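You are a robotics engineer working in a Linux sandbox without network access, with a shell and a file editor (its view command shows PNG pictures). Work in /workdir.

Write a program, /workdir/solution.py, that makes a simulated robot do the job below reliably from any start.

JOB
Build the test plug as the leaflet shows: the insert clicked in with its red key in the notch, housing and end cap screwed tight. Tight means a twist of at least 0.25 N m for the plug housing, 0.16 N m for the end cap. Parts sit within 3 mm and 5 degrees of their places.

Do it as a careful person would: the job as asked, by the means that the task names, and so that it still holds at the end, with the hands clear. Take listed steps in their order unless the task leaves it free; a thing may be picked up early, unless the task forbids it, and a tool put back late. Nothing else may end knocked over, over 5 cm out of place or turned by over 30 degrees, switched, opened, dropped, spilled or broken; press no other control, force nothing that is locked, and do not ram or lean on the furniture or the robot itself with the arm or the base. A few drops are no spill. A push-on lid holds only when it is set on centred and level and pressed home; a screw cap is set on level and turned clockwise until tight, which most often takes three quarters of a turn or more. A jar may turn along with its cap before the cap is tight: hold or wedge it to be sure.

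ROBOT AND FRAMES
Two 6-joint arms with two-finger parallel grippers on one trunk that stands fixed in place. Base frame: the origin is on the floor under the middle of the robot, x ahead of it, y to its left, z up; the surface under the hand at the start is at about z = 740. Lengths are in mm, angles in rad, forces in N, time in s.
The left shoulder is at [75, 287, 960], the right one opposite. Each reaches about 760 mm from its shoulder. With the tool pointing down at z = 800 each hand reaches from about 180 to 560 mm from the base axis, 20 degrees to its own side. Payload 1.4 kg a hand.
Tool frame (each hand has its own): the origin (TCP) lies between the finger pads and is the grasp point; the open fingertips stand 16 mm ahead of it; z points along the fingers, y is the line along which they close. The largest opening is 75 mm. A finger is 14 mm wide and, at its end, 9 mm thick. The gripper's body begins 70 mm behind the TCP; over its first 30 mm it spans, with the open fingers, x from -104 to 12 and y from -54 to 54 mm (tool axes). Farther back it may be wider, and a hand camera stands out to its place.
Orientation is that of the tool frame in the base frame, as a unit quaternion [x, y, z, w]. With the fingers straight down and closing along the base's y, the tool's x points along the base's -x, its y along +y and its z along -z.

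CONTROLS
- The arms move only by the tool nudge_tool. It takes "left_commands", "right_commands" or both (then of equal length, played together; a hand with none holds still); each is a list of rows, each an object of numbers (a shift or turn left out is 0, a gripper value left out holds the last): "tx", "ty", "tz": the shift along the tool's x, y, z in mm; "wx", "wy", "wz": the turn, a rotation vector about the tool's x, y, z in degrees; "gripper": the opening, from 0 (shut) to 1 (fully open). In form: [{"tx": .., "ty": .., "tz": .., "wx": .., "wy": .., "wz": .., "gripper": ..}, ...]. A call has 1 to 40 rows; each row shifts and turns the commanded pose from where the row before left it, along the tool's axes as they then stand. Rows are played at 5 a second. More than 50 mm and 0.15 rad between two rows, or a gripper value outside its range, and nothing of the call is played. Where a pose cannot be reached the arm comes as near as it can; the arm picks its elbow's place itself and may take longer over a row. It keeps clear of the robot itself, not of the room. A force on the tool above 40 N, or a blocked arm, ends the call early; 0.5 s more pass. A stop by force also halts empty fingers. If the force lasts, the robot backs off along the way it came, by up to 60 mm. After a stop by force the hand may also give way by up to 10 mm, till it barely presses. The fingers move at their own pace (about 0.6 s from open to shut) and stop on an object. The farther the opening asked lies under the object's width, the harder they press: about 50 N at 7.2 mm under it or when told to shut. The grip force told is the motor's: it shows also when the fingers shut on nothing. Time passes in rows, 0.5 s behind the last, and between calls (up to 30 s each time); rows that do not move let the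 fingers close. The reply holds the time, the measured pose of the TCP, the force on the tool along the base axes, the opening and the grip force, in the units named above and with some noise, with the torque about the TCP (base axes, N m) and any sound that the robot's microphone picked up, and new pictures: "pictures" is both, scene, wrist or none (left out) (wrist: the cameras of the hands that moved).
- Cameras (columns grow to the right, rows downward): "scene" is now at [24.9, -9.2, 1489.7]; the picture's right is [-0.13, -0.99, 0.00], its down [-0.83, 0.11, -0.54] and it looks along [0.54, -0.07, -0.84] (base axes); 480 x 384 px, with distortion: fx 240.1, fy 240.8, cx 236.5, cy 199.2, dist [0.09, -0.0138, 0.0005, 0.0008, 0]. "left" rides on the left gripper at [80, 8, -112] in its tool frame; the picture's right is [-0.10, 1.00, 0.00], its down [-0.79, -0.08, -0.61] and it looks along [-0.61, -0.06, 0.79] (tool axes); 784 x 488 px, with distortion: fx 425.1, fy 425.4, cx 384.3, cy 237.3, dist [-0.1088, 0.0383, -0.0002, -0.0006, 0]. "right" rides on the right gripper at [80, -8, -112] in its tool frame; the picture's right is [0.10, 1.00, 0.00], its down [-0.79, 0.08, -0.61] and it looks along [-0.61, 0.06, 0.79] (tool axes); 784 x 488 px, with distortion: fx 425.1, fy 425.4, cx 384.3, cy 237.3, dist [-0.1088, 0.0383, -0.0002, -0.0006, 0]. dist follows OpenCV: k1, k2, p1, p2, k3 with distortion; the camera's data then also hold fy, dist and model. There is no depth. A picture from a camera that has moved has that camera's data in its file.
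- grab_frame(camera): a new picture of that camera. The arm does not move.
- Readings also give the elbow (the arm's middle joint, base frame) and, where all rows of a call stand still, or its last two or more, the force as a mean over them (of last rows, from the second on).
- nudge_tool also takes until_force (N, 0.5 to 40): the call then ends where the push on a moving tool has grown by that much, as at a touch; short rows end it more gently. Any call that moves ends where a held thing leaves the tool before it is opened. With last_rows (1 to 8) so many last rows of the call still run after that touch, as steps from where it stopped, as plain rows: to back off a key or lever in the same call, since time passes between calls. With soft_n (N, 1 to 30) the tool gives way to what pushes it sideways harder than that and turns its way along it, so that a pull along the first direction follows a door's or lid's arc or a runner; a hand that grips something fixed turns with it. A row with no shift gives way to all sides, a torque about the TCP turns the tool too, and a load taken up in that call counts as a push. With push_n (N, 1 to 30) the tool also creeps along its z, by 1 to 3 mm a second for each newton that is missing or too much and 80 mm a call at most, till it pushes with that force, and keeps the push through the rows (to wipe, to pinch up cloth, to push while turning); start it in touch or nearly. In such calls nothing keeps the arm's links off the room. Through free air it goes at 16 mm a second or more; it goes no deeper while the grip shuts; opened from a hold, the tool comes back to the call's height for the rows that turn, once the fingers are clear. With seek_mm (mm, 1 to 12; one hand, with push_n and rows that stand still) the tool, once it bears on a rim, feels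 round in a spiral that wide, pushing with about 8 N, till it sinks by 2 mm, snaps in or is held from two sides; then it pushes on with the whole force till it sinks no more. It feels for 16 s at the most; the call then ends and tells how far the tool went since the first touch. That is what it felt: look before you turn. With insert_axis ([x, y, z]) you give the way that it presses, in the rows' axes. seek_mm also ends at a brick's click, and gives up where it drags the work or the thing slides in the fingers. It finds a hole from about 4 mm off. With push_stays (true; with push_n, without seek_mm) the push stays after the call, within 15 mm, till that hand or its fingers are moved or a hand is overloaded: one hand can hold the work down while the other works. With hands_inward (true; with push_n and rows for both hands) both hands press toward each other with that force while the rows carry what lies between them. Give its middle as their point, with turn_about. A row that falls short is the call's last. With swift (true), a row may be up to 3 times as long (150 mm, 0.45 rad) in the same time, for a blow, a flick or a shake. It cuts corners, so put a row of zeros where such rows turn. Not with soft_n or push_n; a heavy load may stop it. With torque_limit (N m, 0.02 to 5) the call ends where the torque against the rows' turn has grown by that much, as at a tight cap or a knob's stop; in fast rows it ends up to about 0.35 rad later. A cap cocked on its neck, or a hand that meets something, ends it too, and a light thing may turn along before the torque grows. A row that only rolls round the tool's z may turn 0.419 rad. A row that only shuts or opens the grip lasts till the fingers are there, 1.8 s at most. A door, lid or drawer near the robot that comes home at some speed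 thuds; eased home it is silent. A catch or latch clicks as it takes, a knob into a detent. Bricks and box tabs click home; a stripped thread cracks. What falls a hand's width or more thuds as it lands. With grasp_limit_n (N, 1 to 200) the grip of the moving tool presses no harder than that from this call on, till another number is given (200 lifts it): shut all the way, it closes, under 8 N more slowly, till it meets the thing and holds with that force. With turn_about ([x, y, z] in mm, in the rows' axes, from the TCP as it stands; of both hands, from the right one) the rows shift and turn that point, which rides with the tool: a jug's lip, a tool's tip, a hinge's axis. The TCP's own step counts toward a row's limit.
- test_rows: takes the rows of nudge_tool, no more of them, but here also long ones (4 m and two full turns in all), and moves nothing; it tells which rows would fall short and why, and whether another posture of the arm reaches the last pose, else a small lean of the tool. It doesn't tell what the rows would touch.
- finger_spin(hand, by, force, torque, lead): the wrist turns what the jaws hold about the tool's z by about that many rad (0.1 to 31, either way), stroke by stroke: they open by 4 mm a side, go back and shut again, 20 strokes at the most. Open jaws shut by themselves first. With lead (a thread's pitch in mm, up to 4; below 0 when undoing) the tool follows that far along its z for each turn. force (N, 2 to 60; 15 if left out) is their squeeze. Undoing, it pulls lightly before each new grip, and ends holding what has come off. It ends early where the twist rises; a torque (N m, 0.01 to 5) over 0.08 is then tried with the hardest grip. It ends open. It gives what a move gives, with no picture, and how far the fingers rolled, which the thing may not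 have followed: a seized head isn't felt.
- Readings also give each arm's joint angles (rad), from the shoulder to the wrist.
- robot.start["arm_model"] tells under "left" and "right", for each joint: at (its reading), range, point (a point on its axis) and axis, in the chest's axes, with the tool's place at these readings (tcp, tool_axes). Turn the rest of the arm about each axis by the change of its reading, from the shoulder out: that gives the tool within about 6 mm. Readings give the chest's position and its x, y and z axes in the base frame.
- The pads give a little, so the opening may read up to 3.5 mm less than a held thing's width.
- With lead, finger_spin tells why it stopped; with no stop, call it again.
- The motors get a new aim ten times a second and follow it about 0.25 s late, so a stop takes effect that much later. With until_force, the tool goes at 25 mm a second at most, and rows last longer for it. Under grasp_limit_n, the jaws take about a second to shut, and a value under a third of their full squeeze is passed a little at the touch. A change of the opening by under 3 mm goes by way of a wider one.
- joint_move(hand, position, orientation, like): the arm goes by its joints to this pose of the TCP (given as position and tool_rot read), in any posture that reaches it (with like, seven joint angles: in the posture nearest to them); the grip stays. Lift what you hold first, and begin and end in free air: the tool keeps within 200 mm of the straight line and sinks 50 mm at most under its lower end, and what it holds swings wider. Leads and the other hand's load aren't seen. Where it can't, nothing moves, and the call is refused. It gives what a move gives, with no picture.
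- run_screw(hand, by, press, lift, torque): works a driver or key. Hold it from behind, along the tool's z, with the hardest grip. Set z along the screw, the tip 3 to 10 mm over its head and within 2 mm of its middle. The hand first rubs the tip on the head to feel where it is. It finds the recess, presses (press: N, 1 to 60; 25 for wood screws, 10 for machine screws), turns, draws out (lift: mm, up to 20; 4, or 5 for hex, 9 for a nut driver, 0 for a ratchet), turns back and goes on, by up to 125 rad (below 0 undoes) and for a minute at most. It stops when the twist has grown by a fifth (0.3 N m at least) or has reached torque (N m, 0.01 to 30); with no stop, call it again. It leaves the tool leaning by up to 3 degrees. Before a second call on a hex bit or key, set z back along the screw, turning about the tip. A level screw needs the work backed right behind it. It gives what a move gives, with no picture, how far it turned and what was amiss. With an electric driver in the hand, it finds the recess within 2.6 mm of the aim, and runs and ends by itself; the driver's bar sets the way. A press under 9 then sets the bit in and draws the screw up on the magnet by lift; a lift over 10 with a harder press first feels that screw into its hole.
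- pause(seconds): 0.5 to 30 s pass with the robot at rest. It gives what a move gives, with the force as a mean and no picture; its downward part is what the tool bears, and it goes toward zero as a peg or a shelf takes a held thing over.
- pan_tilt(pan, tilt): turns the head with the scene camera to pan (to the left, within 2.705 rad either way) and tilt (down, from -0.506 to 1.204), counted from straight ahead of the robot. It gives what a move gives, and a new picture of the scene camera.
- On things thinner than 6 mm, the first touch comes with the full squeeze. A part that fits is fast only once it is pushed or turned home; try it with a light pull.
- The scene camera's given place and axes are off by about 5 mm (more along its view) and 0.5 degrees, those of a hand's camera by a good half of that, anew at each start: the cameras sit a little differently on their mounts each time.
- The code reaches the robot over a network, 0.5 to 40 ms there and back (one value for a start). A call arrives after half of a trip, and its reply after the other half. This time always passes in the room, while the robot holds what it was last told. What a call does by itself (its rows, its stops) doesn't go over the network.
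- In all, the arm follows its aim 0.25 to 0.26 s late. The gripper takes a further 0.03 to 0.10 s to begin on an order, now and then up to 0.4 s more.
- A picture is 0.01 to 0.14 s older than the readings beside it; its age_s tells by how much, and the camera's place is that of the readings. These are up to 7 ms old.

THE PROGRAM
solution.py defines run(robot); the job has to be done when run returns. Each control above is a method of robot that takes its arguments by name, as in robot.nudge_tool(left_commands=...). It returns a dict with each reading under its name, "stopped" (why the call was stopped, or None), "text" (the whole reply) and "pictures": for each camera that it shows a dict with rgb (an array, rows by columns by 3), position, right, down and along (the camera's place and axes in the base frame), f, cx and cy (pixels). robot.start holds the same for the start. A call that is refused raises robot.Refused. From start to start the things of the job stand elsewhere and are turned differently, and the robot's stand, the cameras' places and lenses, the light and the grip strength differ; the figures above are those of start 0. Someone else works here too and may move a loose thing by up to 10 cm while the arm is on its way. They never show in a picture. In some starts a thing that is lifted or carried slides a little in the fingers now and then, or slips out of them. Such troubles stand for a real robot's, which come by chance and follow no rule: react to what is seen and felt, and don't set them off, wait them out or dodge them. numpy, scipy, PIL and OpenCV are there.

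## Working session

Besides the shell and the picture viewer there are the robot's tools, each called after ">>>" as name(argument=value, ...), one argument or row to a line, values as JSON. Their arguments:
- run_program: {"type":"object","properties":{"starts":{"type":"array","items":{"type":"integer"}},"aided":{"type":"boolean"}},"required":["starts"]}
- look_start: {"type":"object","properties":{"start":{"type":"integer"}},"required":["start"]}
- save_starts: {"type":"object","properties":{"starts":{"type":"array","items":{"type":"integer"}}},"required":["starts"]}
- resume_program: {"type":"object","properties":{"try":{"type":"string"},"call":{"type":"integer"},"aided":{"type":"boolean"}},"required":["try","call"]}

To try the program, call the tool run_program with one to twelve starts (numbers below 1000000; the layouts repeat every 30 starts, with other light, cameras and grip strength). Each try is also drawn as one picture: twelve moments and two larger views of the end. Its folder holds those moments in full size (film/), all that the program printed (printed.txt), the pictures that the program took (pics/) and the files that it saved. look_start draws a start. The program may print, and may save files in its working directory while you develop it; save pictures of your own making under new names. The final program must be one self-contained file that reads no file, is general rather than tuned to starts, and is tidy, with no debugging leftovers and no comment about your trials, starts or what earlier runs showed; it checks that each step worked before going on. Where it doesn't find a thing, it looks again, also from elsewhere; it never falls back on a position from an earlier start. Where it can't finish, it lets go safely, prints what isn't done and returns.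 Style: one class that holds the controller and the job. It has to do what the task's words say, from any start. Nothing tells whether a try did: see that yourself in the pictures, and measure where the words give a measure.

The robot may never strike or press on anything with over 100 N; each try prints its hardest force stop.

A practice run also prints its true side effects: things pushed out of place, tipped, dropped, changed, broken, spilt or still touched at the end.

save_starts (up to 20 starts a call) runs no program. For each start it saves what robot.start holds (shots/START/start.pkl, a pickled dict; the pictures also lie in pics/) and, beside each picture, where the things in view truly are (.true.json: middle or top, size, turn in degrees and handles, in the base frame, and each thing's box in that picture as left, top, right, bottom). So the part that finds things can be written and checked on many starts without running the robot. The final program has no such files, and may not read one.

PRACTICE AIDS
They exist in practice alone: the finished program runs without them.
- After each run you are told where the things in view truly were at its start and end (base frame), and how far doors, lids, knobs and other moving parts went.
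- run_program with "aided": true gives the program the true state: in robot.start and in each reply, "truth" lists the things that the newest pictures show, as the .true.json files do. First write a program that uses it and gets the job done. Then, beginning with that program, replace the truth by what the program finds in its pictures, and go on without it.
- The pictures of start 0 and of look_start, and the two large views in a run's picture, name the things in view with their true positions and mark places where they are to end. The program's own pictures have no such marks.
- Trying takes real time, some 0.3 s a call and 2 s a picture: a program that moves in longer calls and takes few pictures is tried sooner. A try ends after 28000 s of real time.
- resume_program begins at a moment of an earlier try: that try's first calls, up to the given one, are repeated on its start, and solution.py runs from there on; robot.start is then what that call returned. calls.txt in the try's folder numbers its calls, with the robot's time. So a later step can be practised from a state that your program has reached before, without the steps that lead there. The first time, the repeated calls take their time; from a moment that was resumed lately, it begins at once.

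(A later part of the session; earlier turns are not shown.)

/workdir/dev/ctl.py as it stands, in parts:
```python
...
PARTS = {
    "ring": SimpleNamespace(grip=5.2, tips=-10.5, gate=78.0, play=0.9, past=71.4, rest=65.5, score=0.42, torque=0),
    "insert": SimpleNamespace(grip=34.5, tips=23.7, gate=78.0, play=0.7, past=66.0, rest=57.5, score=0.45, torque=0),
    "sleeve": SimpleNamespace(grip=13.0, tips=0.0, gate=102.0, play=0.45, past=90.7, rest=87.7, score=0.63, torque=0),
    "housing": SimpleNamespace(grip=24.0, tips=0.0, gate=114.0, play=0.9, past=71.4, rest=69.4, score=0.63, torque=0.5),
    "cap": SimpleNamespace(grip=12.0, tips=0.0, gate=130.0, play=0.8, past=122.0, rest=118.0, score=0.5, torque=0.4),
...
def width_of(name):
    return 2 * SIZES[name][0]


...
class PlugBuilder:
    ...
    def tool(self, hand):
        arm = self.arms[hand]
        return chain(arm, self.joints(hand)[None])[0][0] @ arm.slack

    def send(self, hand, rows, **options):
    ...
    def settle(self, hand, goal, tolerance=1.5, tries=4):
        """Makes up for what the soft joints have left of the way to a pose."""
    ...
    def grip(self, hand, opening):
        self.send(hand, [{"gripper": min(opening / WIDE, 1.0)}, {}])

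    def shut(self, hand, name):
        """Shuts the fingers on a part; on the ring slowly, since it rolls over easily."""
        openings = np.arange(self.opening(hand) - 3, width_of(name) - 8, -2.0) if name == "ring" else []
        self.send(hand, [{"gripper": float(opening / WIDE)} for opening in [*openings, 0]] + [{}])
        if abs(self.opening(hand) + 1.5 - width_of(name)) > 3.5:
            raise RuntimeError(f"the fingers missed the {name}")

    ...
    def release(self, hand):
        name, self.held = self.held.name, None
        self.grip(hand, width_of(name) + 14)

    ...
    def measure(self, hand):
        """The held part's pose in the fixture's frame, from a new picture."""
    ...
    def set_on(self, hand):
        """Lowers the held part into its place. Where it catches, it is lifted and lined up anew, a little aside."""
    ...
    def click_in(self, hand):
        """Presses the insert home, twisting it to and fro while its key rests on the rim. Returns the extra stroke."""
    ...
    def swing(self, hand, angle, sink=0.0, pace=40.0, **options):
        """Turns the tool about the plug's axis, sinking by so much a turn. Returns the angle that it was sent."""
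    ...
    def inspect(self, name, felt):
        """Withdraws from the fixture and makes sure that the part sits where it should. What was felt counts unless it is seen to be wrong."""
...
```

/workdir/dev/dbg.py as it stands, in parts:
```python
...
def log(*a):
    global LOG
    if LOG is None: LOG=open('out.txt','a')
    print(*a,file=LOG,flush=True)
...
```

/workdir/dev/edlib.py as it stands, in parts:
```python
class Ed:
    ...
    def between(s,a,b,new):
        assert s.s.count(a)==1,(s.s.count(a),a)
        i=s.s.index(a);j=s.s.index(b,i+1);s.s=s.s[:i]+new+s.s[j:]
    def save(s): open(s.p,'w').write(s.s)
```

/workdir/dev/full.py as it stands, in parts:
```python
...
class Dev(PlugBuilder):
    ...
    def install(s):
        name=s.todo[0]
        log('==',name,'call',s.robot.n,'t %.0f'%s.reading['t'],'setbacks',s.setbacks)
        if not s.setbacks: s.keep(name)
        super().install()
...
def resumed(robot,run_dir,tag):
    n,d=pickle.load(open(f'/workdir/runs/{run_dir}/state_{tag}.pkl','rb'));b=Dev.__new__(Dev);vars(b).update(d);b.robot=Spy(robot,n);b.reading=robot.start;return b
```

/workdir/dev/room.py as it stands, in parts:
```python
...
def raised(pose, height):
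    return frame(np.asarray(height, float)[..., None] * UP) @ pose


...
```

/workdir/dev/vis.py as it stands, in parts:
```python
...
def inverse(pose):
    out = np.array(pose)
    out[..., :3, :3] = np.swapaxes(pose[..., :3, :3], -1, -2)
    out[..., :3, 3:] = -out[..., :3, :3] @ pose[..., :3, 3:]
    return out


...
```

```bash
cd /workdir; cat dev/ctl.py | sed -n 760,1100p; cat dev/full.py dev/stub.py dev/rv.py dev/st.py dev/edlib.py
```

```text
        while not self.clicked and pressed < 45:
            self.lift(hand, -5, 3)
            pressed += 5
        if not self.clicked:
            raise RuntimeError("the insert did not click in")
        return pressed

    def swing(self, hand, angle, sink=0.0, pace=40.0, **options):
        """Turns the tool about the plug's axis, sinking by so much a turn. Returns the angle that it was sent."""
        arm, fixture = self.arms[hand], self.bench.fixture
        angles = np.linspace(0, angle, 2 + int(abs(angle) / 0.1))[1:, None]
        poses = fixture @ frame(angles * sink / (2 * np.pi) * UP, angles * UP) @ inverse(fixture) @ self.tool(hand)
        joints = self.joints(hand)
        roll = np.sign(chain(arm, joints[None])[2][0, 5, 5]) * np.eye(6)[5]
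        path, reached = solve(arm, poses @ inverse(arm.slack), joints + angles * roll, 0.03)
        count = np.cumprod(reached).sum()
        if count:
            self.follow(hand, path[:count], pace, pace / 2.5, **options)
        return angles[count - 1, 0] if count else 0.0

    def choose_stroke(self, name):
        """The hand, the first grasp and the angle of the longest clockwise stroke round a screwed part."""
        holds = raised(grasps(name)[:, :7], 1)
        poses = self.bench.fixture @ frame(self.built[name] * UP) @ holds
        cost, first = (self.strain(poses, width_of(name) + 16, self.obstacles("plug"), lift) for lift in (5, HOVER + 3))
        steps = np.cumprod([np.roll(cost < 4 + min(self.setbacks, 3), step, axis=1) for step in range(16)], axis=0).sum(axis=0)
        merit = np.where((steps > 2) & np.isfinite(first), steps - 10 * TILTS[:7], -np.inf)
        merit[HANDS.index(self.hand)] += 1.5
        best = cheapest(-merit)
        self.trace("stroke", None, (HANDS[best[0]], best, steps[best]))
        if np.isinf(merit[best]):
            raise RuntimeError(f"neither hand can turn the {name}")
        return HANDS[best[0]], holds[best[1:]], (steps[best] - 1) * AZIMUTHS[1]

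    def turn(self, hand, name, stroke):
        """Turns the gripped part clockwise by a stroke at most. Returns the angle, and whether the part is tight."""
        start, torque = self.tool(hand), PARTS[name].torque

        def turned():
            return (0.5 - turn_of(upright(self.tool(hand) @ inverse(start)))[2]) % (2 * np.pi) - 0.5

        while stroke - turned() > 0.12:
            if not self.swing(hand, turned() - stroke, PITCH, torque_limit=0.25) or not self.reading["stopped"]:
                break
            for _ in range(8):
                if not self.swing(hand, -0.045, rest=3):
                    return turned(), False
                self.trace("torque", None, (np.degrees(turned()), self.reading[hand + "_moment"]))
                if self.reading[hand + "_moment"][2] > torque:
                    return turned(), True
        return turned(), False

    def screw(self, name):
        """Screws a part down, stroke by stroke, till it is tight."""
        hand, hold, stroke = self.choose_stroke(name)
        self.engage(hand)
        opening = width_of(name) + 16
        self.travel_to(hand, self.bench.fixture @ frame((self.built[name] + HOVER) * UP) @ hold, opening)
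        self.sight_fixture(hand, self.look(hand))
        total = 0.0
        while total < 7 * 2 * np.pi:
            goal = self.bench.fixture @ frame(self.built[name] * UP) @ hold
            self.glide(hand, goal)
            self.settle(hand, goal, 2.5, 3)
            self.shut(hand, name)
            angle, tight = self.turn(hand, name, stroke)
            self.trace("turned", None, (np.degrees(angle), np.degrees(total + angle), self.reading[hand + "_moment"]))
            self.grip(hand, opening)
            if tight:
                self.built[name] = SEATS[name]
                return
            total += max(angle, 0.3)
            self.built[name] = max(SEATS[name], self.built[name] - angle * PITCH / (2 * np.pi))
            self.swing(hand, angle)
        self.give_up(name)
        raise RuntimeError(f"the {name} did not come tight")

    def give_up(self, name):
        """Takes back that a part is in place, so that it is looked for and dealt with anew."""
        self.built.pop(name, None)
        self.astray, self.todo = name, [other for other in PARTS if other == name or other in self.todo]

    def view_plug(self, used):
        return self.view_place(apply(self.bench.fixture, 55 * UP), 250, used)

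    def align(self, view, name):
        """Sets a picture's camera right by the fixture, leaving out where a part may be on the plug. Returns whether it did."""
        rest, seat = SimpleNamespace(**{**vars(view), "hidden": view.hidden.copy()}), frame((SEATS[name] + 3) * UP)
        hide(rest, hull_of(name, inverse(view.pose) @ self.bench.fixture @ seat), 8)
        shown = self.sight_fixture(self.hand, rest, without=name)
        view.pose = rest.pose
        return shown

    def shows_seated(self, name, view):
        """Whether a hand's picture shows a part on the plug at its height."""
        if not (view and self.align(view, name)):
            return False
        result = self.refit(view, name, self.bench.fixture @ frame(self.built[name] * UP), 3, 1, 3, 0.04)
        self.trace("inspect", view, {name: result})
        self.trace("measure", None, inverse(self.bench.fixture) @ result.pose)
        return result.merit > PARTS[name].score - 0.06 and sits(inverse(self.bench.fixture) @ result.pose, self.built[name])

    def survey(self, name):
        """Looks for a part on and round the fixture from three sides. Returns its pose in the fixture's frame, or None."""
        views, used = [], []
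        while len(views) < 3 and len(used) < 5 and (view := self.view_plug(used)):
            used.append(self.tool(self.hand))
            if self.align(view, name):
                views.append(view)
        if not views:
            raise RuntimeError("the fixture does not show in the hand's pictures")
        result = find_fallen(views, name, self.bench.fixture, self.built_but(name))
        self.trace("survey", None, (name, views, result))
        return inverse(self.bench.fixture) @ result.pose if result.merit > 0.57 else None

    def inspect(self, name, felt):
        """Withdraws from the fixture and makes sure that the part sits where it should. What was felt counts unless it is seen to be wrong."""
        self.lift(self.hand, max(SIZES[name][1] - PARTS[name].grip, 0) + 25)
        if not (self.shows_seated(name, self.look(self.hand)) or self.shows_seated(name, self.view_plug([self.tool(self.hand)]))):
            pose = self.survey(name) if felt else None
            if not (felt and (pose is None or sits(pose, self.built[name]))):
                self.give_up(name)
                raise RuntimeError(f"the {name} does not sit where it should")

    def retrieve(self, name):
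        """Finds a part that may have fallen or caught on the fixture. It is left there if it sits right."""
        for notes in (self.loose, self.known):
            notes.pop(name, None)
        pose, part = self.survey(name), PARTS[name]
        height = None if pose is None else np.clip(pose[2, 3], SEATS[name], part.rest if part.torque else SEATS[name])
        if pose is None:
            self.astray = None
        elif sits(pose, height) and pose[2, 3] < part.past and (name != "insert" or self.clicked):
            self.built[name], self.astray = height, None
        else:
            self.loose[name] = self.known[name] = self.bench.fixture @ pose
        beside = pose is None or np.hypot(*middle_of(name, pose)[:2]) > 30
        if name == "housing" and beside and not self.shows_seated("sleeve", self.look(self.hand)):
            self.give_up("sleeve")
            raise RuntimeError("the sleeve is no longer in place")

    def place(self, name):
        """Sets the held part on, clicks it in if it is the insert, and lets go."""
        hand, self.clicked = self.hand, False
        self.set_on(hand)
        relief = max(self.click_in(hand) - 9, 0) if name == "insert" else 2
        self.built[name], self.held = PARTS[name].rest if PARTS[name].torque else SEATS[name], None
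        self.lift(hand, relief)
        self.grip(hand, width_of(name) + 14)
        if name == "insert" and not self.clicked:
            self.give_up(name)
            raise RuntimeError("the insert came loose again")
        self.inspect(name, name == "insert")

    def install(self):
        """Builds the next part in."""
        name = self.todo[0]
        if self.astray == name:
            self.retrieve(name)
        if name not in self.built:
            if not self.held:
                self.fetch(name)
            self.place(name)
        if PARTS[name].torque:
            self.screw(name)
            self.inspect(name, True)
        self.todo.remove(name)

    def put_away(self):
        hand, name = self.hand, self.held.name
        poses = frame(self.free_spots(name))[:, None] @ frame(rotvec=np.outer(AZIMUTHS, UP))
        standing, level = poses @ inverse(self.held.pose), poses @ pointing(0, 0) @ frame(-self.held.pose[:3, 3])
        for poses in (self.lowered(standing), self.lowered(level)):
            cost = self.strain(poses, width_of(name) + 16, self.obstacles(), 25)[HANDS.index(hand)]
            if np.isfinite(cost.min()):
                return self.put_down(hand, poses[cheapest(cost)])
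        raise RuntimeError(f"there is no place to put the {name} down")

    def recover(self):
        """Gets back to free air. A held part is put down, unless it has failed to go on only once."""
        hand = self.hand
        if not self.held:
            self.grip(hand, np.clip(self.opening(hand) + 12, 45, WIDE))
        self.lift(hand, np.clip(TABLE + 210 - self.tool(hand)[2, 3], 0, 50), 8)
        if self.held and self.held.tries != 1:
            self.put_away()

    def leave(self):
        """Empties the hand and folds the arm away."""
        if self.held:
            self.put_away()
        self.park(self.hand)

    def attempt(self, step, tries):
        """Runs a step till it works, recovering in between. Returns the last trouble, or None."""
        for self.setbacks in range(tries):
            try:
                if self.setbacks:
                    self.recover()
                step()
                return None
            except (RuntimeError, ValueError, cv2.error, self.robot.Refused) as error:
                trouble = str(error)
                self.trace("ERROR", None, trouble)
        return trouble

    def build(self):
        trouble = self.attempt(self.find_bench, 2)
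        for _ in range(2 * len(PARTS)):
            if self.todo and not trouble:
                trouble = self.attempt(self.install, 8)
        if self.attempt(self.leave, 4) and self.held:
            self.attempt(lambda: self.release(self.hand), 1)
        if self.todo:
            print(f"Not done: {', '.join(self.todo)} ({trouble or 'parts kept coming off'}).")

    def trace(self, *args):
        pass
from dbg import *
from ctl import *
from shape import draw
np.set_printoptions(precision=1,suppress=True,linewidth=170)
def lean(P): return np.degrees(P[:2,2])
class Dev(PlugBuilder):
    last=None;line_='';seen={}
    def trace(s,tag,view,x,outline=None):
        n=s.robot.n
        if view is not None:
            if view.rgb is not s.last: s.last=view.rgb;s.im=None
            if outline: fits=[(x.pose,outline)];s.line_+=' f%.2f/%.2f'%(x.score,x.share)
            else:
                fits=[(r.pose,outline_of(k)) for k,r in x.items()]
                if tag=='held': s.line_+=''.join(' h%.2f/%.2f'%(r.score,r.share) for r in x.values())
                else:
                    log(n,tag,s.hand[0],*['%s %.2f/%.2f %s %s'%(k[0],r.score,r.share,r.pose[:3,3],lean(r.pose)) for k,r in x.items()],s.line_);s.line_=''
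            for P,ol in fits: s.im=draw(view,P,ol(apply(inverse(P),view.pose[:3,3])),s.im,2)
            if s.im is not None: cv2.imwrite('ov%03d.jpg'%n,s.im[::-1,::-1,::-1],[cv2.IMWRITE_JPEG_QUALITY,80])
        elif tag=='measure':
            log(n,'   at',x[:3,3],lean(x),'spin %.1f'%np.degrees(bearing(x[:3,0])) if s.held and s.held.name=='insert' else '',s.line_,'G',s.held.pose[:3,3] if s.held else '');s.line_=''
        elif tag=='survey':
            name,views,r=x;t=s.robot.truth.get(name) or s.seen.get(name);P=inverse(s.bench.fixture)@r.pose
            log(n,'survey',name,'m %.2f s %.2f/%.2f'%(r.merit,r.score,r.share),'rel',P[:3,3],'mid',middle_of(name,r.pose),'tilt %.0f'%np.degrees(np.arccos(np.clip(P[2,2],-1,1))),'TRUE',t and (t['centre'],t['tilt']),s.line_);s.line_=''
            pickle.dump(dict(name=name,views=[dict(vars(v),rgb=v.rgb.astype(np.float16)) for v in views],fixture=s.bench.fixture,built=s.built_but(name),truth=t,pose=r.pose),open('sv%03d.pkl'%n,'wb'))
            ims=[]
            for v in views:
                im=draw(v,r.pose,outline_of(name)(eye_of(v,r.pose)),None,1);u=pixels_of(v,apply(s.bench.fixture,50*UP)).astype(int)
                ims.append(np.pad(im,((200,200),(200,200),(0,0)))[u[1]+30:u[1]+370,u[0]+20:u[0]+380][::-1,::-1,::-1])
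            cv2.imwrite('sv%03d.jpg'%n,np.hstack(ims))
        elif tag=='plan': log(n,tag,x[0],'%.1f'%x[1],x[2],'az %.0f tilt %.0f'%x[3:5],'' if x[5] is None else ('PUT',x[5][:3,3]))
        else: log(n,tag,*(np.round(a,2).tolist() if isinstance(a,(float,np.floating,list)) else a for a in (x if isinstance(x,tuple) else (x,))))
    def look(s,hand):
        v=super().look(hand);arm=s.arms[hand];s.seen=dict(s.seen,**s.robot.truth)
        with open('meta.pkl','ab') as f: pickle.dump(dict(n=s.robot.n,h=hand,cam=v.pose,mount=arm.mount,w=s.opening(hand),held=s.held and dict(vars(s.held)),fixture=s.bench.fixture,built=dict(s.built),truth=s.robot.truth,known=dict(s.known)),f)
        return v
    def keep(s,tag):
        d={k:v for k,v in vars(s).items() if k not in('robot','last','im','reading')};pickle.dump((s.robot.n,d),open(f'state_{tag}.pkl','wb'))
    def survey(s,name):
        s.seen={};return super().survey(name)
    def install(s):
        name=s.todo[0]
        log('==',name,'call',s.robot.n,'t %.0f'%s.reading['t'],'setbacks',s.setbacks)
        if not s.setbacks: s.keep(name)
        super().install()
    def screw(s,name):
        s.keep(name+'_screw');log('== screw call',s.robot.n,'t %.0f'%s.reading['t']);super().screw(name)
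def run(robot):
    t=time.time();b=Dev(Spy(robot))
    try: b.build()
    except Exception: log(traceback.format_exc());print('CRASH')
    log('END t %.0f real %.0f'%(b.reading['t'],time.time()-t))
def resumed(robot,run_dir,tag):
    n,d=pickle.load(open(f'/workdir/runs/{run_dir}/state_{tag}.pkl','rb'));b=Dev.__new__(Dev);vars(b).update(d);b.robot=Spy(robot,n);b.reading=robot.start;return b
import sys; sys.path.insert(0,'/workdir/dev')
from full import run
"""load the wrist views of a run, with meta"""
import json,glob
from meta import *
from ctl import *
from PIL import Image
np.set_printoptions(precision=1,suppress=True,linewidth=170)
def views(run,want=lambda m:True):
    M=metas(run);out=[]
    for h in HANDS:
        mm=[m for m in M if m['h']==h];js=sorted(glob.glob(f'/workdir/runs/{run}/pics/*_{h}.json'),key=lambda j:int(j.split('/')[-1].split('_')[0]))
        js=[j for j in js if not j.endswith('.true.json')][1:]
        for m,j in zip(mm,js):
            if want(m):
                d=json.load(open(j));d['rgb']=np.array(Image.open(j[:-5]+'.png').convert('RGB'))
                v=make_view(d);v.pose=m['cam'].copy();hide_gripper(v,m['mount'],m['w']);m['tool']=m['cam']@inverse(m['mount']);out.append((m,v))
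    return sorted(out,key=lambda p:p[0]['n'])
from full import *
from meta import metas
def load(run,tag):
    n,d=pickle.load(open(f'/workdir/runs/{run}/state_{tag}.pkl','rb'));b=PlugBuilder.__new__(PlugBuilder);vars(b).update(d);b.trace=lambda *a:print(a[0],a[2] if a[0] in('plan','stroke') else '');return b
class Ed:
    def __init__(s,name): s.p='/workdir/dev/'+name;s.s=open(s.p).read()
    def rep(s,a,b,n=1):
        assert s.s.count(a)==n,(s.s.count(a),a)
        s.s=s.s.replace(a,b)
    def between(s,a,b,new):
        assert s.s.count(a)==1,(s.s.count(a),a)
        i=s.s.index(a);j=s.s.index(b,i+1);s.s=s.s[:i]+new+s.s[j:]
    def save(s): open(s.p,'w').write(s.s)
```

```bash
cd /workdir; ls runs/052_start140 | head -60; sed -n 1,140p runs/052_start140/out.txt | cut -c1-220
```

```text
calls.txt
film
film.png
meta.pkl
out.txt
ov006.jpg
ov008.jpg
ov010.jpg
ov012.jpg
ov014.jpg
ov016.jpg
ov018.jpg
ov020.jpg
ov022.jpg
ov030.jpg
ov033.jpg
ov040.jpg
ov042.jpg
ov044.jpg
ov046.jpg
ov051.jpg
ov053.jpg
ov055.jpg
ov057.jpg
ov061.jpg
ov065.jpg
ov067.jpg
ov069.jpg
ov071.jpg
ov075.jpg
ov077.jpg
ov079.jpg
ov081.jpg
ov083.jpg
ov085.jpg
ov087.jpg
ov089.jpg
ov099.jpg
ov101.jpg
ov103.jpg
ov109.jpg
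ov111.jpg
ov115.jpg
ov117.jpg
ov123.jpg
ov129.jpg
ov131.jpg
ov138.jpg
ov140.jpg
ov142.jpg
ov144.jpg
ov146.jpg
ov151.jpg
ov153.jpg
ov159.jpg
ov163.jpg
ov165.jpg
ov169.jpg
ov171.jpg
ov175.jpg
== ring call 3 t 12 setbacks 0
12 examine l h 0.73/1.00 [309.5   3.9 741.1] [ 0.2 -0.3]  f0.81/0.97 f0.84/1.00 f0.79/1.00
12 twin l s 0.51/1.00 [314.  -43.  743.3] [-20.    0.3] 
14 examine l s 0.69/1.00 [ 313.8 -172.6  744. ] [0.4 0.9] 
14 twin l h 0.44/1.00 [ 311.9 -229.3  763.4] [ 2.2 57.1] 
16 examine l r 0.77/1.00 [497.1  -7.7 755. ] [-0.3  0. ] 
16 plan ring 1.9 left az 315 tilt 15 
18 pick ring l r 0.71/1.00 [496.6  -8.5 755.7] [0.  0.3] 
20 pick ring l r 0.70/1.00 [496.   -9.6 755.1] [0.2 0.4] 
22 pick ring l r 0.69/1.00 [495.3 -10.8 755.1] [0.1 0.5] 
30    at [-1.   0.6 97.7] [-0.3 -2.2]   h0.84/0.81 f0.85/0.63 G [ 0.3 -0.1 10.3]
30 ERROR the fingers reach too far down the ring
== ring call 36 t 111 setbacks 1
40 examine l r 0.92/1.00 [440.6 203.3 738.2] [ 0.1 -0.7]  h0.85/0.81
40 plan ring 2.8 left az 240 tilt 0 
42 pick ring l r 0.92/1.00 [440.2 202.8 738.8] [ 0.1 -0.5] 
44 pick ring l r 0.91/1.00 [439.7 202.  738.8] [ 0.2 -0.4] 
46 pick ring l r 0.90/1.00 [439.9 202.5 739.1] [-0.1 -0.7] 
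51    at [-0.3 -2.7 95.6] [-0.1 -0.9]   h0.80/0.86 f0.83/0.75 G [-0.2 -0.  16.3]
53    at [ 0.1  1.6 78.6] [-0.2 -0.8]   h0.74/0.86 f0.87/0.71 G [-0.   0.  16.1]
55    at [-0.7 -0.5 79.5] [ 0.3 -0.2]   h0.76/0.86 f0.86/0.72 G [-0.1  0.  16.2]
57    at [ 0.4 -0.4 60.4] [-0.1  0.1]   h0.66/0.76 f0.86/0.71 G [ 0.3  0.2 16.1]
61 inspect l r 0.70/1.00 [412.4  69.1 801.6] [-1.1  0.3]  f0.86/0.69
61    at [-0.4 -0.3 58.9] [1.  0.5]   G 
== insert call 61 t 165 setbacks 0
65 examine l i 0.75/1.00 [623.8  60.3 745. ] [-0.8  0. ] 
65 plan insert 6.7 left az 225 tilt 30 
67 pick insert l i 0.67/1.00 [624.7  61.1 745.6] [-0.5  0.3] 
69 pick insert l i 0.60/1.00 [624.4  61.1 745.4] [-0.6  0.2] 
71 pick insert l i 0.55/1.00 [625.8  60.  745.8] [-0.2 -0.1] 
75    at [-1.4 -0.3 92. ] [ 0.2 -0.6] spin -2.4  h0.57/0.75 f0.68/0.49 G [16.  -0.1 39.9]
77    at [ 0.6  1.5 80. ] [0.2 0.2] spin -0.2  h0.54/0.76 f0.71/0.50 G [16.1 -0.  39.7]
79    at [-0.1  0.9 77.8] [-0.2  0.1] spin 0.2  h0.54/0.76 f0.73/0.50 G [16.1  0.1 39.7]
81    at [ 1.   0.1 77.5] [-0.   0.2] spin -0.2  h0.54/0.76 f0.75/0.51 G [16.1  0.1 39.7]
83    at [ 1.3 -0.9 77.1] [0.5 0. ] spin -0.0  h0.56/0.76 f0.78/0.48 G [16.1  0.  39.8]
85    at [ 0.2  0.1 77.6] [ 0.  -0.3] spin -0.1  h0.54/0.76 f0.73/0.50 G [16.2  0.1 39.7]
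87    at [-1.2 -1.9 55.6] [0.3 1.1] spin 0.7  h0.52/0.64 f0.83/0.49 G [15.4  0.4 39.9]
89    at [-2.1 -2.2 50. ] [0.9 2. ] spin 0.5  h0.49/0.61 f0.85/0.50 G [14.8  0.4 40.1]
   ! 93 ['heard: snap']
   ! 94 ['heard: pop']
95 ERROR the insert came loose again
== insert call 97 t 245 setbacks 1
103 survey insert m 0.33 s 0.39/1.00 rel [-22.5   1.4  59.5] mid [415.2  65.2 819.7] tilt 44 TRUE ([423.0, 72.0, 817.0], 0)  f0.78/0.99 f0.77/1.00 f0.76/1.00
109 examine l i 0.50/1.00 [434.8 119.1 754.4] [ 40.7 -40.2] 
111 examine l i 0.47/1.00 [411.1 141.4 750. ] [ 40.  -40.6] 
115 examine l i 0.38/1.00 [454.9 100.1 747.4] [8.  9.7] 
117 examine l i 0.40/1.00 [413.4 140.7 753.7] [ 40. -41.] 
123 examine l i 0.54/0.97 [413.3 141.8 755.8] [ 40.  -40.9] 
123 plan insert inf left az 0 tilt 0 
123 ERROR neither hand can get at the insert
== insert call 125 t 366 setbacks 2
129 examine l i 0.51/1.00 [412.2 141.3 753.7] [ 40.3 -40.7] 
131 examine l i 0.45/1.00 [430.8 124.8 751.6] [ 11.  -15.5] 
146 examine r i 0.36/1.00 [392.9  43.8 758.6] [ 41.7 -39.2]  f0.67/0.96 f0.27/0.93 f0.76/0.92 f0.75/0.97
151 examine l i 0.39/0.97 [432.3 151.6 745.2] [14.7  0.7] 
153 examine l i 0.38/1.00 [459.9 123.9 745.3] [ 2.3 14.5] 
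159 examine l i 0.30/1.00 [396.3 -64.8 742.5] [ 3.  -3.6] 
163 examine l i 0.36/1.00 [491.5 103.8 742.7] [-8.8 17.3] 
165 examine l i 0.40/1.00 [456.9  77.5 743.3] [-15.2   0.6] 
169 examine l i 0.35/1.00 [410.6  14.6 745.1] [-12.8   1.5] 
171 examine l i 0.34/1.00 [444.7  53.7 750.8] [-55.8  12.9] 
175 examine l i 0.39/1.00 [491.1 104.1 746.3] [ 3.1 14.2] 
177 examine l i 0.57/1.00 [454.   69.1 747.4] [-16.9   9.1] 
177 plan insert inf left az 0 tilt 0 
179 examine l h 0.76/1.00 [323.3  14.4 741.7] [-0.1  0.2] 
179 twin l s 0.47/1.00 [349.7  31.4 742.1] [-12.    8.6] 
179 plan housing 7.2 right az 75 tilt 0 ('PUT', array([303. , -80.3, 774. ]))
182 pick housing r h 0.68/1.00 [323.2  16.3 741. ] [0.1 0.3] 
184 pick housing r h 0.67/1.00 [323.1  16.8 741. ] [0.3 0.5] 
186 pick housing r h 0.67/1.00 [323.5  16.5 741.1] [0.3 0.6] 
196 examine r i 0.36/1.00 [468.9  82.8 743.8] [ 15.1 -19. ]  h0.71/0.79
199 examine l i 0.36/1.00 [489.5 100.7 743.1] [-0.4 19.1] 
203 examine l h 0.69/1.00 [305.2 -83.8 742. ] [-0.2 -0.4] 
203 twin l s 0.57/1.00 [ 276.  -100.2  753. ] [-53.4  20.6] 
207 examine l i 0.41/1.00 [414.4  19.  745.2] [-13.4  -4.9] 
   ! 208 ['heard: snap']
209 examine l i 0.52/1.00 [350.6  80.4 754.4] [ 41.8 -39. ] 
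213 examine l i 0.36/1.00 [386.7  43.2 741.5] [ 2.4 16.9] 
215 examine l i 0.42/1.00 [401.3 116.8 742.5] [ 1.8 -5.5] 
223 examine l i 0.45/1.00 [450.7  95.3 745.7] [-16.3  -8.9] 
225 examine l i 0.44/1.00 [495.9  93.7 752.9] [-42.6  38.2] 
231 examine l i 0.36/1.00 [429.5 149.3 743.8] [13.9 11.6] 
233 examine l i 0.55/1.00 [463.8 121.  742.5] [ 42.2 -38.8] 
237 examine l i 0.44/1.00 [389.1  37.7 753.6] [ 41.8 -38.9] 
240 examine r i 0.43/1.00 [375.1  55.6 741.2] [9.6 1.1] 
240 ERROR the insert was not found
== insert call 242 t 810 setbacks 3
249 survey insert m 0.35 s 0.38/1.00 rel [-7.7 19.8 98.1] mid [422.8  83.2 826.2] tilt 127 TRUE ([423.0, 72.0, 817.0], 0)  f0.74/1.00 f0.73/1.00 f0.79/1.00
255 examine l i 0.42/0.75 [383.7  52.2 753.3] [-43.2  37.4] 
257 examine l i 0.42/1.00 [384.1  47.6 739.4] [-1.6 14.8] 
261 examine l i 0.40/1.00 [459.7  68.9 748.1] [-13.5  -8.6] 
264 examine r i 0.46/0.68 [408.2  29.8 746.1] [ -1.9 -15.4] 
264 plan insert 3.2 left az 195 tilt 0 
267 pick insert l i 0.37/0.97 [431.3  40.7 744.9] [ -1.7 -14.2] 
267 ERROR the insert is no longer where it was seen
== insert call 269 t 939 setbacks 4
273 examine l i 0.34/1.00 [456.2  63.  744.6] [-16.7   6.7] 
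279 examine l i 0.44/1.00 [377.1  90.2 742.3] [-11.   -6.4] 
281 examine l i 0.42/1.00 [391.4  41.2 742. ] [-3.  16.8] 
285 examine l i 0.46/1.00 [425.8 159.8 754.2] [ 41.2 -39.7] 
287 examine l i 0.51/1.00 [435.5 145.  754. ] [ 42.6 -38.3] 
291 examine l i 0.42/1.00 [354.1  62.3 748.2] [37.3 42.9] 
293 examine l i 0.34/1.00 [363.8  74.6 753.9] [ 42.1 -38.9] 
297 examine l i 0.37/1.00 [455.8 126.1 745.8] [15.3 10.5] 
299 examine l i 0.43/1.00 [457.2 131.3 753.7] [-41.9  39.1] 
304 examine r i 0.35/0.90 [415.6  24.7 741.7] [-16.4  -1.1] 
307 examine l i 0.42/1.00 [445.9  56.9 753.8] [39.7 41.2] 
311 examine l i 0.40/0.79 [376.8  90.2 740.9] [ 6.5 -5.3] 
313 examine l i 0.48/1.00 [385.9  48.8 753.6] [ 42.  -38.9] 
317 examine l i 0.39/1.00 [392.4  39.5 747.2] [-6.   9.3] 
319 examine l i 0.39/1.00 [384.7  98.  747.9] [ -2.4 -11.4] 
323 examine l i 0.44/1.00 [410.6 127.4 754.2] [38.7 42.3] 
325 examine l i 0.52/1.00 [424.4 161.8 754. ] [ 41.9 -39. ] 
325 ERROR the insert was not found
== insert call 327 t 1134 setbacks 5
333 survey insert m 0.34 s 0.34/1.00 rel [-8.7 -1.5 73.3] mid [416.2  89.5 834. ] tilt 43 TRUE ([423.0, 72.0, 817.0], 0)  f0.79/0.99 f0.73/1.00 f0.76/1.00
339 examine l i 0.39/1.00 [428.3  35.9 749.5] [ 4.5 15.7] 
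342 examine r i 0.39/1.00 [394.2  41.2 741. ] [-1.7  4.6] 
353 examine l i 0.38/1.00 [490.7 106.3 745.6] [-2.2 21.2] 
355 examine l i 0.41/1.00 [487.2 106.4 751.6] [-41.1 -39.4] 
361 examine l i 0.42/1.00 [415.8 130.9 739.1] [-11.4  -1.7] 
363 examine l i 0.53/0.97 [442.  156.3 750.8] [-38.9 -42. ] 
363 plan insert inf left az 0 tilt 0 
363 ERROR neither hand can get at the insert
== insert call 365 t 1307 setbacks 6
369 examine l i 0.48/1.00 [440.2 156.5 749.9] [-39.1 -41.8] 
371 examine l i 0.44/1.00 [425.3 160.  755.2] [ 41.6 -39.4] 
377 examine l i 0.47/1.00 [421.9 162.3 750. ] [ 42.1 -38.5] 
379 examine l i 0.41/1.00 [442.4 135.8 754.8] [ 41.7 -39.2] 
383 examine l i 0.42/1.00 [389.2  37.7 753.7] [ 41.7 -39.3] 
386 examine r i 0.47/1.00 [408.7  30.5 740.9] [-20.    2.7] 
390 examine r i 0.35/1.00 [ 533.3 -256.   737.9] [ 5.5 -2. ] 
395 examine l i 0.15/1.00 [452.9 218.  744.8] [ -9.4 -11.6] 
399 examine l i 0.43/1.00 [465.3 124.8 756.7] [ 42.1 -38.8] 
401 examine l i 0.38/1.00 [445.2 127.2 752.7] [ 40.5 -40.5] 
407 examine l i 0.35/1.00 [351.4  81.  753.1] [ 42.2 -38.8] 
411 examine l i 0.59/1.00 [450.1  88.  754.6] [-16.7   1.3] 
411 plan insert inf left az 0 tilt 0 
411 ERROR neither hand can get at the insert
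== insert call 413 t 1476 setbacks 7
```

```bash
cd /workdir; cat dev/dbg.py; grep -l "pop" runs/*/calls.txt 2>/dev/null | head -30; head -5 runs/052_start140/calls.txt | cut -c1-400
```

```text
"""development wrapper: logs calls, keeps pictures"""
import sys,pickle,time,os,traceback;sys.path.insert(0,'/workdir/dev')
import numpy as np
np.set_printoptions(precision=1,suppress=True,linewidth=170)
LOG=None
def log(*a):
    global LOG
    if LOG is None: LOG=open('out.txt','a')
    print(*a,file=LOG,flush=True)
NAMES={'sealing ring':'ring','spacer sleeve':'sleeve','contact insert':'insert','plug housing':'housing','end cap':'cap'}
class Spy:
    def __init__(s,robot,n=0): s.r=robot;s.start=robot.start;s.Refused=robot.Refused;s.n=n;s.truth={};s.pic=None
    def __getattr__(s,name):
        f=getattr(s.r,name)
        def call(**kw):
            r=f(**kw);s.n+=1
            if name=='grab_frame': s.pic=r['pictures'][kw['camera']];s.truth={NAMES.get(t['name'],t['name']):t for t in r.get('truth',[])}
            else:
                x=[l for l in r['text'].split('\n') if not l.startswith(('t:','left_','right_','chest','head','left joints','right joints','stops so far'))]
                if x: log('   !',s.n,x)
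            return r
        return call
1 6.2 s nudge_tool
2 12.3 s nudge_tool
3 12.4 s grab_frame
4 14.0 s grab_frame
5 21.1 s nudge_tool
```

```bash
cd /workdir; grep -H "pop\|snap" runs/04[4-9]*/out.txt runs/05*/out.txt | sed 's/runs\///; s/\/out.txt//' | awk '{k=$1; $1=""; a[k]=a[k] $0} END{for(k in a) print k, a[k]}' | sort | sed "s/\['heard: //g; s/'\]//g" | cut -c1-160; sed -n 84,100p runs/052_start140/calls.txt
```

```text
044_start90:  ! 103 snap
044_start91:  ! 69 snap
044_start93:  ! 64 snap
044_start94:  ! 73 snap
044_start96:  ! 106 snap
044_start98:  ! 107 snap
045_start100:  ! 72 snap
045_start101:  ! 219 snap
045_start102:  ! 70 snap
045_start103:  ! 80 snap
045_start104:  ! 78 snap
045_start105:  ! 98 snap
045_start106:  ! 79 snap
045_start108:  ! 67 snap
045_start109:  ! 62 snap
045_start97:  ! 145 snap ! 146 pop ! 185 snap
045_start99:  ! 83 snap
050_start114:  ! 293 snap
052_start128:  ! 86 snap
052_start140:  ! 93 snap ! 94 pop ! 208 snap
052_start142:  ! 101 snap
052_start143:  ! 74 snap
052_start144:  ! 75 snap
052_start145:  ! 59 snap
052_start146:  ! 103 snap
052_start147:  ! 80 snap
052_start148:  ! 70 snap
052_start149:  ! 92 snap
84 227.0 s nudge_tool
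85 227.0 s grab_frame
86 230.6 s nudge_tool
87 230.6 s grab_frame
88 232.7 s nudge_tool
89 232.7 s grab_frame
90 234.7 s nudge_tool
91 236.2 s nudge_tool
92 237.7 s nudge_tool
93 239.3 s nudge_tool
94 240.6 s nudge_tool
95 241.7 s nudge_tool
96 242.8 s nudge_tool
97 245.4 s nudge_tool
98 249.3 s nudge_tool
99 249.3 s grab_frame
100 256.4 s nudge_tool
```

```bash
cd /workdir; sed -n 1,200p dev/near.py
```

```text
from scene import *

TWINS = {"housing": "sleeve", "sleeve": "housing"}


def find_spin(view, pose):
    """Turns the insert's pose about its axis till the key and the wire loops lie on their colours."""
    maps, arc = colour_maps(view), np.linspace(-0.3, np.pi + 0.3, 11)
    loop = np.stack([5 + 0 * arc, 3 * np.cos(arc), 45.5 + 3 * np.sin(arc)], axis=1)
    yellow, black, white = (apply(frame(rotvec=np.radians(angle) * UP), loop) for angle in (-30, 90, 210))
    key = np.vstack([grid_of([13.3], (-0.8, 0, 0.8), range(25, 38, 2)), grid_of((14, 15.5), (-1.2, 1.2), (17, 20, 22.5))])
    poses = pose @ frame(rotvec=np.radians(np.arange(0, 360, 0.5))[:, None] * UP)
    eyes, rating = (inverse(poses) @ view.pose)[:, :3, 3], 0
    for image, points, weight in ((share(maps.red, 0, 0.7), key, 2 * share(unit(eyes * (1, 1, 0))[:, 0], -0.5, -0.1)),
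                                  (share(maps.orange - np.abs(maps.red), 0.05, 0.5), yellow, 1),
                                  (share(maps.blue, 0.6, 0.1), np.vstack([black, white]), 0.7)):
        image = cv2.GaussianBlur(image * (view.hidden == 0), (0, 0), 1.3)
        rating = rating + weight * sample(image, pixels_of(view, apply(poses, points))).mean(axis=1)
    return poses[rating.argmax()]


def cap_is_reversed(views, pose):
    """Whether the cap lies end for end to a pose. Its open end shows as a bright rim round a darker inside."""
    height = SIZES["cap"][1]
    facings = [unit(eye_of(view, pose) - height / 2 * UP)[2] for view in views]
    best = np.argmax(np.abs(facings))
    view, end = views[best], height * (facings[best] > 0)
    pixels = pixels_of(view, apply(pose, np.array([circle_edge(radius, end, ANY)[:, :3] for radius in (6, 8, 10, 13.5, 14.5)])))
    grey = sample(view.rgb.mean(axis=-1), pixels) + 1
    return abs(facings[best]) > 0.3 and (np.median(grey[:3].mean(axis=0) / grey[3:].max(axis=0)) < 0.87) == (end > 0)


def best_of(fits, views, name):
    """The best fit of a part, with what its outline does not tell: the insert's spin and the cap's open end."""
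    best, height = max(fits, key=lambda result: result.merit), SIZES[name][1]
    if name == "insert":
        best.pose = find_spin(views[0], best.pose)
    if name == "cap" and cap_is_reversed(views, best.pose):
        pose = best.pose @ frame(height * UP, (np.pi, 0, 0))
        best.pose = fit(views, outline_of(name), pose, pose, (4, 4, 4, 0.1, 0.1, 0.1), height / 2).pose
    return best


def resting_poses(name):
    """The ways in which a part can rest, in groups: standing, leaning on a low edge, lying, upside down."""
    radius, height = SIZES[name]
    leans = [(0, 1), (0.28, 8)] + [(np.pi / 2, 24)] * (name != "ring") + [(np.pi, 1)] * (name in ("cap", "housing"))
    return [frame(UP * (radius * np.sin(lean) + height / 2 * abs(np.cos(lean))), np.arange(count)[:, None] * 2 * np.pi / count * UP)
            @ frame(rotvec=(0, lean, 0)) @ frame(-height / 2 * UP) for lean, count in leans]


def recognise(view, name, place, span):
    """The best fit of a part that rests, in any way, within span (mm) of a place on the bench."""
    outline, blurred, sharp, tint = outline_of(name), slopes(view, 4), slopes(view, 2), colour_maps(view).tint
    radius, height = SIZES[name]
    steps, fine_steps = np.arange(-span, span + 0.1, 3.0), np.arange(-1.5, 1.6, 1.5)
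    coarse, fine, fits = grid_of(steps, steps, [0]), grid_of(fine_steps, fine_steps, [0]), []
    for group in resting_poses(name):
        found = []
        for pose in frame(place) @ group:
            rows = outline(eye_of(view, pose))
            ratings = match_shifts(view, pose, rows[::2], coarse, blurred)
            for index in peaks(ratings, coarse, 4, 6):
                ratings = match_shifts(view, pose, rows, coarse[index] + fine, sharp)
                found.append((ratings.max(), frame(coarse[index] + fine[ratings.argmax()]) @ pose))
        for _, pose in sorted(found, key=lambda pair: -pair[0])[:3]:
            result = fit([view], outline, pose, pose, (10, 10, 4, 0.1, 0.1, 0.1), height / 2)
            result.merit *= 1 if result.pose[2, 2] > 0.8 else 0.87
            if name in TWINS:
                result.merit *= share(mean_at(view, tint, result.pose[None], drum(0.6 * radius, 0.3 * height, 0.7 * height)), 1, 0.22)[0]
            fits.append(result)
        if max(result.merit for result in fits) > 0.74 and len(fits) > 3:
            break
    return best_of(fits, [view], name)


def plug_drums(built):
    """The plug, as far as it is built, as drums on the fixture's axis: (radius, top)."""
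    return [(21, FLANGE), (17, RIM)] + [(SIZES[name][0], z + SIZES[name][1]) for name, z in built.items()]


def relief(points, built):
    """The height of the bench, the fixture or the plug under points in the fixture's frame, a little within their edges."""
    x, y = np.abs(points[..., 0]) + 2, np.abs(points[..., 1]) + 2
    steps = [((x < 50) & (y < 65), PLATE), ((x < 30) & (y < 36), BLOCK)]
    steps += [(np.hypot(points[..., 0], points[..., 1]) + 2 < radius, top) for radius, top in plug_drums(built)]
    return np.max([np.where(over, top, -FOOT) for over, top in steps], axis=0)


def leans_all_round(count):
    """Turns that spread a part's axis evenly over all directions, from upright to upside down."""
    lean, azimuth = np.arccos(np.linspace(1, -1, count)), 2.4 * np.arange(count)
    return frame(rotvec=azimuth[:, None] * UP) @ frame(rotvec=np.outer(lean, (0, 1, 0)))


def find_fallen(views, name, fixture, built):
    """The best fit, in several pictures at once, of a part that has caught on the plug or lies anyhow round it."""
    (radius, height), outline = SIZES[name], outline_of(name)
    far, near = np.arange(-88, 89, 4.0), np.arange(-8, 9, 4.0)
    ground, column = grid_of(far, far, [0]), grid_of(near, near, SEATS[name] + height / 2 + np.arange(0, 45, 3))
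    gradients, found = [slopes(view, 3.5) for view in views], []
    for lean in leans_all_round(300)[:150 if name in ("ring", "sleeve") else None] @ frame(-height / 2 * UP):
        hull = apply(lean, np.vstack([drum(radius, 0, height, 16), drum(radius, height / 3, 2 * height / 3, 8)]))
        places = ground + UP * (relief(ground[:, None] + hull, built) - hull[:, 2]).max(axis=1, keepdims=True)
        places = np.vstack([places, column]) if lean[2, 2] > 0.6 else places
        pose, shifts = fixture @ frame(BLOCK * UP) @ lean, (places - BLOCK * UP) @ fixture[:3, :3].T
        ratings = sum(match_shifts(view, pose, outline(eye_of(view, pose))[::3], shifts, gradient)
                      for view, gradient in zip(views, gradients))
        found += [(ratings[index], frame(places[index]) @ lean) for index in peaks(ratings, places, 3, 10)]
    fits, poses = [], [frame((SEATS[name] + rise) * UP) for rise in (0, 8)] + [pose for _, pose in sorted(found, key=lambda pair: -pair[0])]
    while poses and len(fits) < 18:
        pose = poses.pop(0)
        poses = [other for other in poses
                 if np.linalg.norm(middle_of(name, other) - middle_of(name, pose)) > 7 or other[:3, 2] @ pose[:3, 2] < 0.94]
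        for reaches in ((10, 5, 3), (5, 3, 2, 2)):
            shown = outline_at_fixture(name, pose, built)
            result = fit(views, shown, fixture @ pose, fixture @ pose, (6, 6, 6, 0.15, 0.15, 0.15), height / 2, reaches)
            pose = inverse(fixture) @ result.pose
        counts = np.sum([[len(rows(eye_of(view, result.pose))) for rows in (shown, outline)] for view in views], axis=0)
        sunk = in_fixture(apply(pose, drum(radius - 2.5, 2, height - 2)), built).mean()
        result.merit *= min(1, 0.35 + counts[0] / counts[1]) * (1 - sunk)
        fits.append(result)
    return best_of(fits, views, name)
```

```bash
cd /workdir; cat > dev/x_pop.py <<'EOF'
from full import *
import full
class X(Dev):
    def note_(s,tag):
        r=s.reading;h=s.hand
        log(s.robot.n,tag,'tool',(inverse(s.bench.fixture)@s.tool(h))[:3,3],'F',np.array(r[h+'_ft_force']),'M',r[h+'_moment'],'clicked',s.clicked)
    def lift(s,hand,height,pace=12.0):
        super().lift(hand,height,pace);s.note_('lift %.0f'%height)
    def place(s,name):
        hand,s.clicked=s.hand,False
        s.set_on(hand)
        for k in range(2):
            p=s.click_in(hand);log('pressed',p)
            s.send(hand,[{}]*10);s.note_('wait')
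            for i in range(16):
                s.lift(hand,3,3)
                if not s.clicked: break
            s.measure(hand);log('TRUE',s.robot.truth.get('insert'))
            if s.clicked: break
        raise SystemExit
def run(robot):
    b=resumed(robot,'052_start140','insert');b.__class__=X
    try: b.install()
    except SystemExit: pass
    except Exception: log(traceback.format_exc())
EOF
cat > solution.py <<'EOF'
import sys; sys.path.insert(0,'/workdir/dev')
from x_pop import run
EOF
```

```text
(no output)
```

>>> resume_program(
  try="052_start140",
  call=61,
  aided=true,
)

```text
start 140: the program ran to its end; ended at 257 s after 46 calls; force stops 0; side effects: plug insert is still touched; picture: runs/053_start140/film.png
truly, at the start (base frame, mm): sealing ring middle [507.0, -7.0, 757.0], turned -140.0 degrees; spacer sleeve middle [327.0, -168.0, 751.0], turned 103.0 degrees; contact insert middle [631.0, 64.0, 771.0], turned -162.0 degrees; plug housing middle [323.0, 7.0, 771.0], turned 61.0 degrees; end cap middle [592.0, 191.0, 750.0], turned -64.0 degrees; peg board middle [507.0, -7.0, 747.0], turned -140.0 degrees; leaflet middle [625.0, -199.0, 873.0], turned -132.0 degrees
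truly, at the end (base frame, mm): sealing ring middle [425.0, 70.0, 804.0], turned 10.0 degrees; spacer sleeve middle [327.0, -168.0, 751.0], turned 103.0 degrees; contact insert middle [423.0, 72.0, 826.0], turned -135.0 degrees; plug housing middle [323.0, 7.0, 771.0], turned 61.0 degrees; end cap middle [592.0, 191.0, 750.0], turned -64.0 degrees; peg board middle [507.0, -7.0, 747.0], turned -140.0 degrees; leaflet middle [625.0, -199.0, 873.0], turned -132.0 degrees; terminal block middle [322.0, -614.0, 753.0], turned -140.0 degrees; bench bin middle [354.0, -650.0, 782.0], turned -135.0 degrees; terminal block middle [386.0, -687.0, 753.0], turned -130.0 degrees
```

```bash
cd /workdir; cat runs/053_start140/out.txt | cut -c1-220
```

```text
== insert call 61 t 165 setbacks 0
65 examine l i 0.75/1.00 [623.4  60.6 745.2] [-0.7 -0.1] 
65 plan insert 6.7 left az 225 tilt 30 
67 pick insert l i 0.66/1.00 [624.6  61.3 745.2] [-0.6  0.1] 
69 pick insert l i 0.63/1.00 [624.9  60.9 745.5] [-0.6  0.1] 
71 pick insert l i 0.55/1.00 [626.8  60.  746.7] [-0.3  0.1] 
73 lift 25 tool [-150.2 -144.4   69.8] F [ 5.2 -2.1 -1.7] M [0.05, 0.06, -0.03] clicked False
75    at [ 3.9  1.1 84.4] [-1.  -0.5] spin -1.9  h0.52/0.75 f0.74/0.58 G [15.   0.1 40.5]
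77    at [-3.6 -0.1 83.6] [0.3 0.1] spin 0.0  h0.56/0.76 f0.62/0.52 G [15.   0.1 40.7]
79    at [ 2.3  0.4 78.1] [ 0.4 -0.1] spin -0.5  h0.52/0.76 f0.78/0.54 G [15.1  0.1 40.6]
81    at [-1.3 -1.6 78.2] [ 0.1 -0. ] spin 0.4  h0.55/0.76 f0.73/0.50 G [15.1  0.1 40.6]
83    at [ 0.7  0.5 78.7] [-0.1 -0. ] spin 0.4  h0.54/0.76 f0.75/0.53 G [15.1  0.1 40.5]
85    at [ 0.6 -0.4 78.8] [ 0.2 -0.1] spin -0.4  h0.53/0.76 f0.77/0.52 G [15.1  0.1 40.6]
86 lift -24 tool [ 4.9  4.  98.3] F [1.2 0.7 1.1] M [0.01, 0.05, 0.0] clicked False
87    at [-1.7 -2.1 55.8] [0.8 2. ] spin 1.1  h0.48/0.63 f0.84/0.49 G [14.   0.7 40.7]
88 lift -7 tool [ 3.4  4.7 92. ] F [-1.4  1.9  2.2] M [0.04, 0.09, 0.0] clicked False
89    at [-2.2 -2.7 50. ] [1.2 2.4] spin 0.5  h0.46/0.61 f0.84/0.51 G [13.6  0.8 41. ]
90 lift -5 tool [ 4.   4.1 91. ] F [-1.3  1.1  3.2] M [0.05, -0.02, 0.04] clicked False
   ! 91 ['heard: snap']
91 lift -5 tool [ 4.2  4.1 90.4] F [-1.5  1.6  7.6] M [0.14, 0.23, 0.06] clicked True
pressed 17.0
92 wait tool [ 4.2  4.1 90.5] F [-1.4  0.9  7.3] M [0.12, 0.24, 0.03] clicked True
   ! 93 ['heard: pop']
93 lift 3 tool [ 4.2  3.9 90.9] F [-0.1  0.   4.4] M [0.12, 0.12, -0.02] clicked False
94    at [-2.4 -2.8 48.8] [0.9 2.7] spin 0.2  h0.48/0.63 f0.85/0.51 G [13.5  0.7 41.3]
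TRUE {'name': 'contact insert', 'centre': [423.0, 72.0, 817.0], 'size': [26.0, 29.0, 50.0], 'yaw': -135.0, 'tilt': 1, 'foot_top_z': [792.0, 842.0]}
   ! 95 ['heard: snap']
95 lift -7 tool [ 3.5  4.9 90.5] F [-1.6  1.5  9.8] M [0.1, 0.31, 0.03] clicked True
pressed 7.0
   ! 96 ['heard: pop']
96 wait tool [ 3.5  4.9 90.5] F [-1.4  0.   8.3] M [0.19, 0.24, 0.04] clicked False
   ! 97 ['heard: snap']
97 lift 3 tool [ 3.4  5.  90.9] F [-1.1 -0.3  8.1] M [0.09, 0.22, 0.0] clicked True
98 lift 3 tool [ 3.5  4.3 90.9] F [-1.7  0.4  4.9] M [0.04, 0.25, 0.02] clicked True
99 lift 3 tool [ 3.3  4.7 91.1] F [-0.8  1.4  3.8] M [0.02, 0.11, -0.02] clicked True
100 lift 3 tool [ 3.4  4.3 91.4] F [-0.9  0.6  0.8] M [0.0, 0.04, -0.02] clicked True
101 lift 3 tool [ 3.3  4.7 91.5] F [-0.7  0.6  0.6] M [0.05, 0.02, -0.05] clicked True
102 lift 3 tool [ 3.7  3.5 92.1] F [ 2.4 -4.  -3.3] M [0.02, -0.08, -0.03] clicked True
103 lift 3 tool [ 3.2  4.7 92.1] F [ 0.4  1.2 -4.4] M [0.02, -0.1, -0.03] clicked True
104 lift 3 tool [ 3.3  4.5 92.3] F [ 0.8  0.6 -6.5] M [-0.02, -0.17, -0.08] clicked True
105 lift 3 tool [ 3.3  4.3 92.5] F [ 0.9  0.2 -7.8] M [0.04, -0.23, -0.01] clicked True
   ! 106 ['heard: pop']
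106 lift 3 tool [  3.    5.2 101.3] F [ 5.  -3.8 -3.3] M [0.03, 0.01, -0.03] clicked False
107    at [-2.9 -2.6 57.3] [0.8 2. ] spin 0.8  h0.48/0.64 f0.85/0.48 G [13.5  0.3 41.5]
TRUE {'name': 'contact insert', 'centre': [423.0, 72.0, 826.0], 'size': [26.0, 29.0, 50.0], 'yaw': -135.0, 'tilt': 0, 'foot_top_z': [801.0, 851.0]}
```

```bash
cd /workdir; cp dev/ctl.py dev/ctl_v6.py; cat > dev/e8.py <<'EOF'
from edlib import Ed
e=Ed('ctl.py')
e.between('    def click_in(self, hand):','    def swing(self','''    def find_notch(self, hand):
        """Presses the insert lightly, twisting it to and fro while its key rests on the rim. Returns the stroke."""
        pressed = 0.0
        for twist in np.radians([0, 4, -8, 12, -16, 20, -24, 28, -32, 36]):
            if twist:
                self.swing(hand, twist, pace=2)
            self.lift(hand, -7 * (pressed < 10), 3)
            pressed += 7 * (pressed < 10)
            if self.clicked or self.measure(hand)[2, 3] < 54:
                return pressed
        raise RuntimeError("the insert's key did not find the notch")

    def click_in(self, hand):
        """Presses the insert home and lets go. A side load can keep its catch from holding; a new grip removes that."""
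        self.clicked = False
        pressed, self.held = self.find_notch(hand), None
        self.astray = "insert"
        for _ in range(4):
            while not self.clicked and pressed < 40:
                self.lift(hand, -5, 3)
                pressed += 5
            home = self.tool(hand)
            self.lift(hand, max(pressed - 9, 0))
            self.grip(hand, width_of("insert") + 14)
            if self.clicked:
                self.astray = None
                return
            self.settle(hand, raised(home, 1), 1.0)
            self.shut(hand, "insert")
            pressed = 0.0
        raise RuntimeError("the insert did not click in")

''')
e.between('        hand, self.clicked = self.hand, False\n        self.set_on(hand)','        self.inspect(name, name == "insert")','''        self.set_on(self.hand)
        if name == "insert":
            self.click_in(self.hand)
        else:
            self.lift(self.hand, 2)
            self.release(self.hand)
        self.built[name] = PARTS[name].rest if PARTS[name].torque else SEATS[name]
''')
e.save()
EOF
python3 dev/e8.py; grep -n "clicked" dev/ctl.py
```

```text
98:        self.todo, self.hand, self.held, self.astray, self.clicked = list(PARTS), HANDS[0], None, None, False
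125:                self.clicked = text.rfind("snap") > text.rfind("pop")
756:            if self.clicked or self.measure(hand)[2, 3] < 54:
762:        self.clicked = False
766:            while not self.clicked and pressed < 40:
772:            if self.clicked:
905:        elif sits(pose, height) and pose[2, 3] < part.past and (name != "insert" or self.clicked):
```

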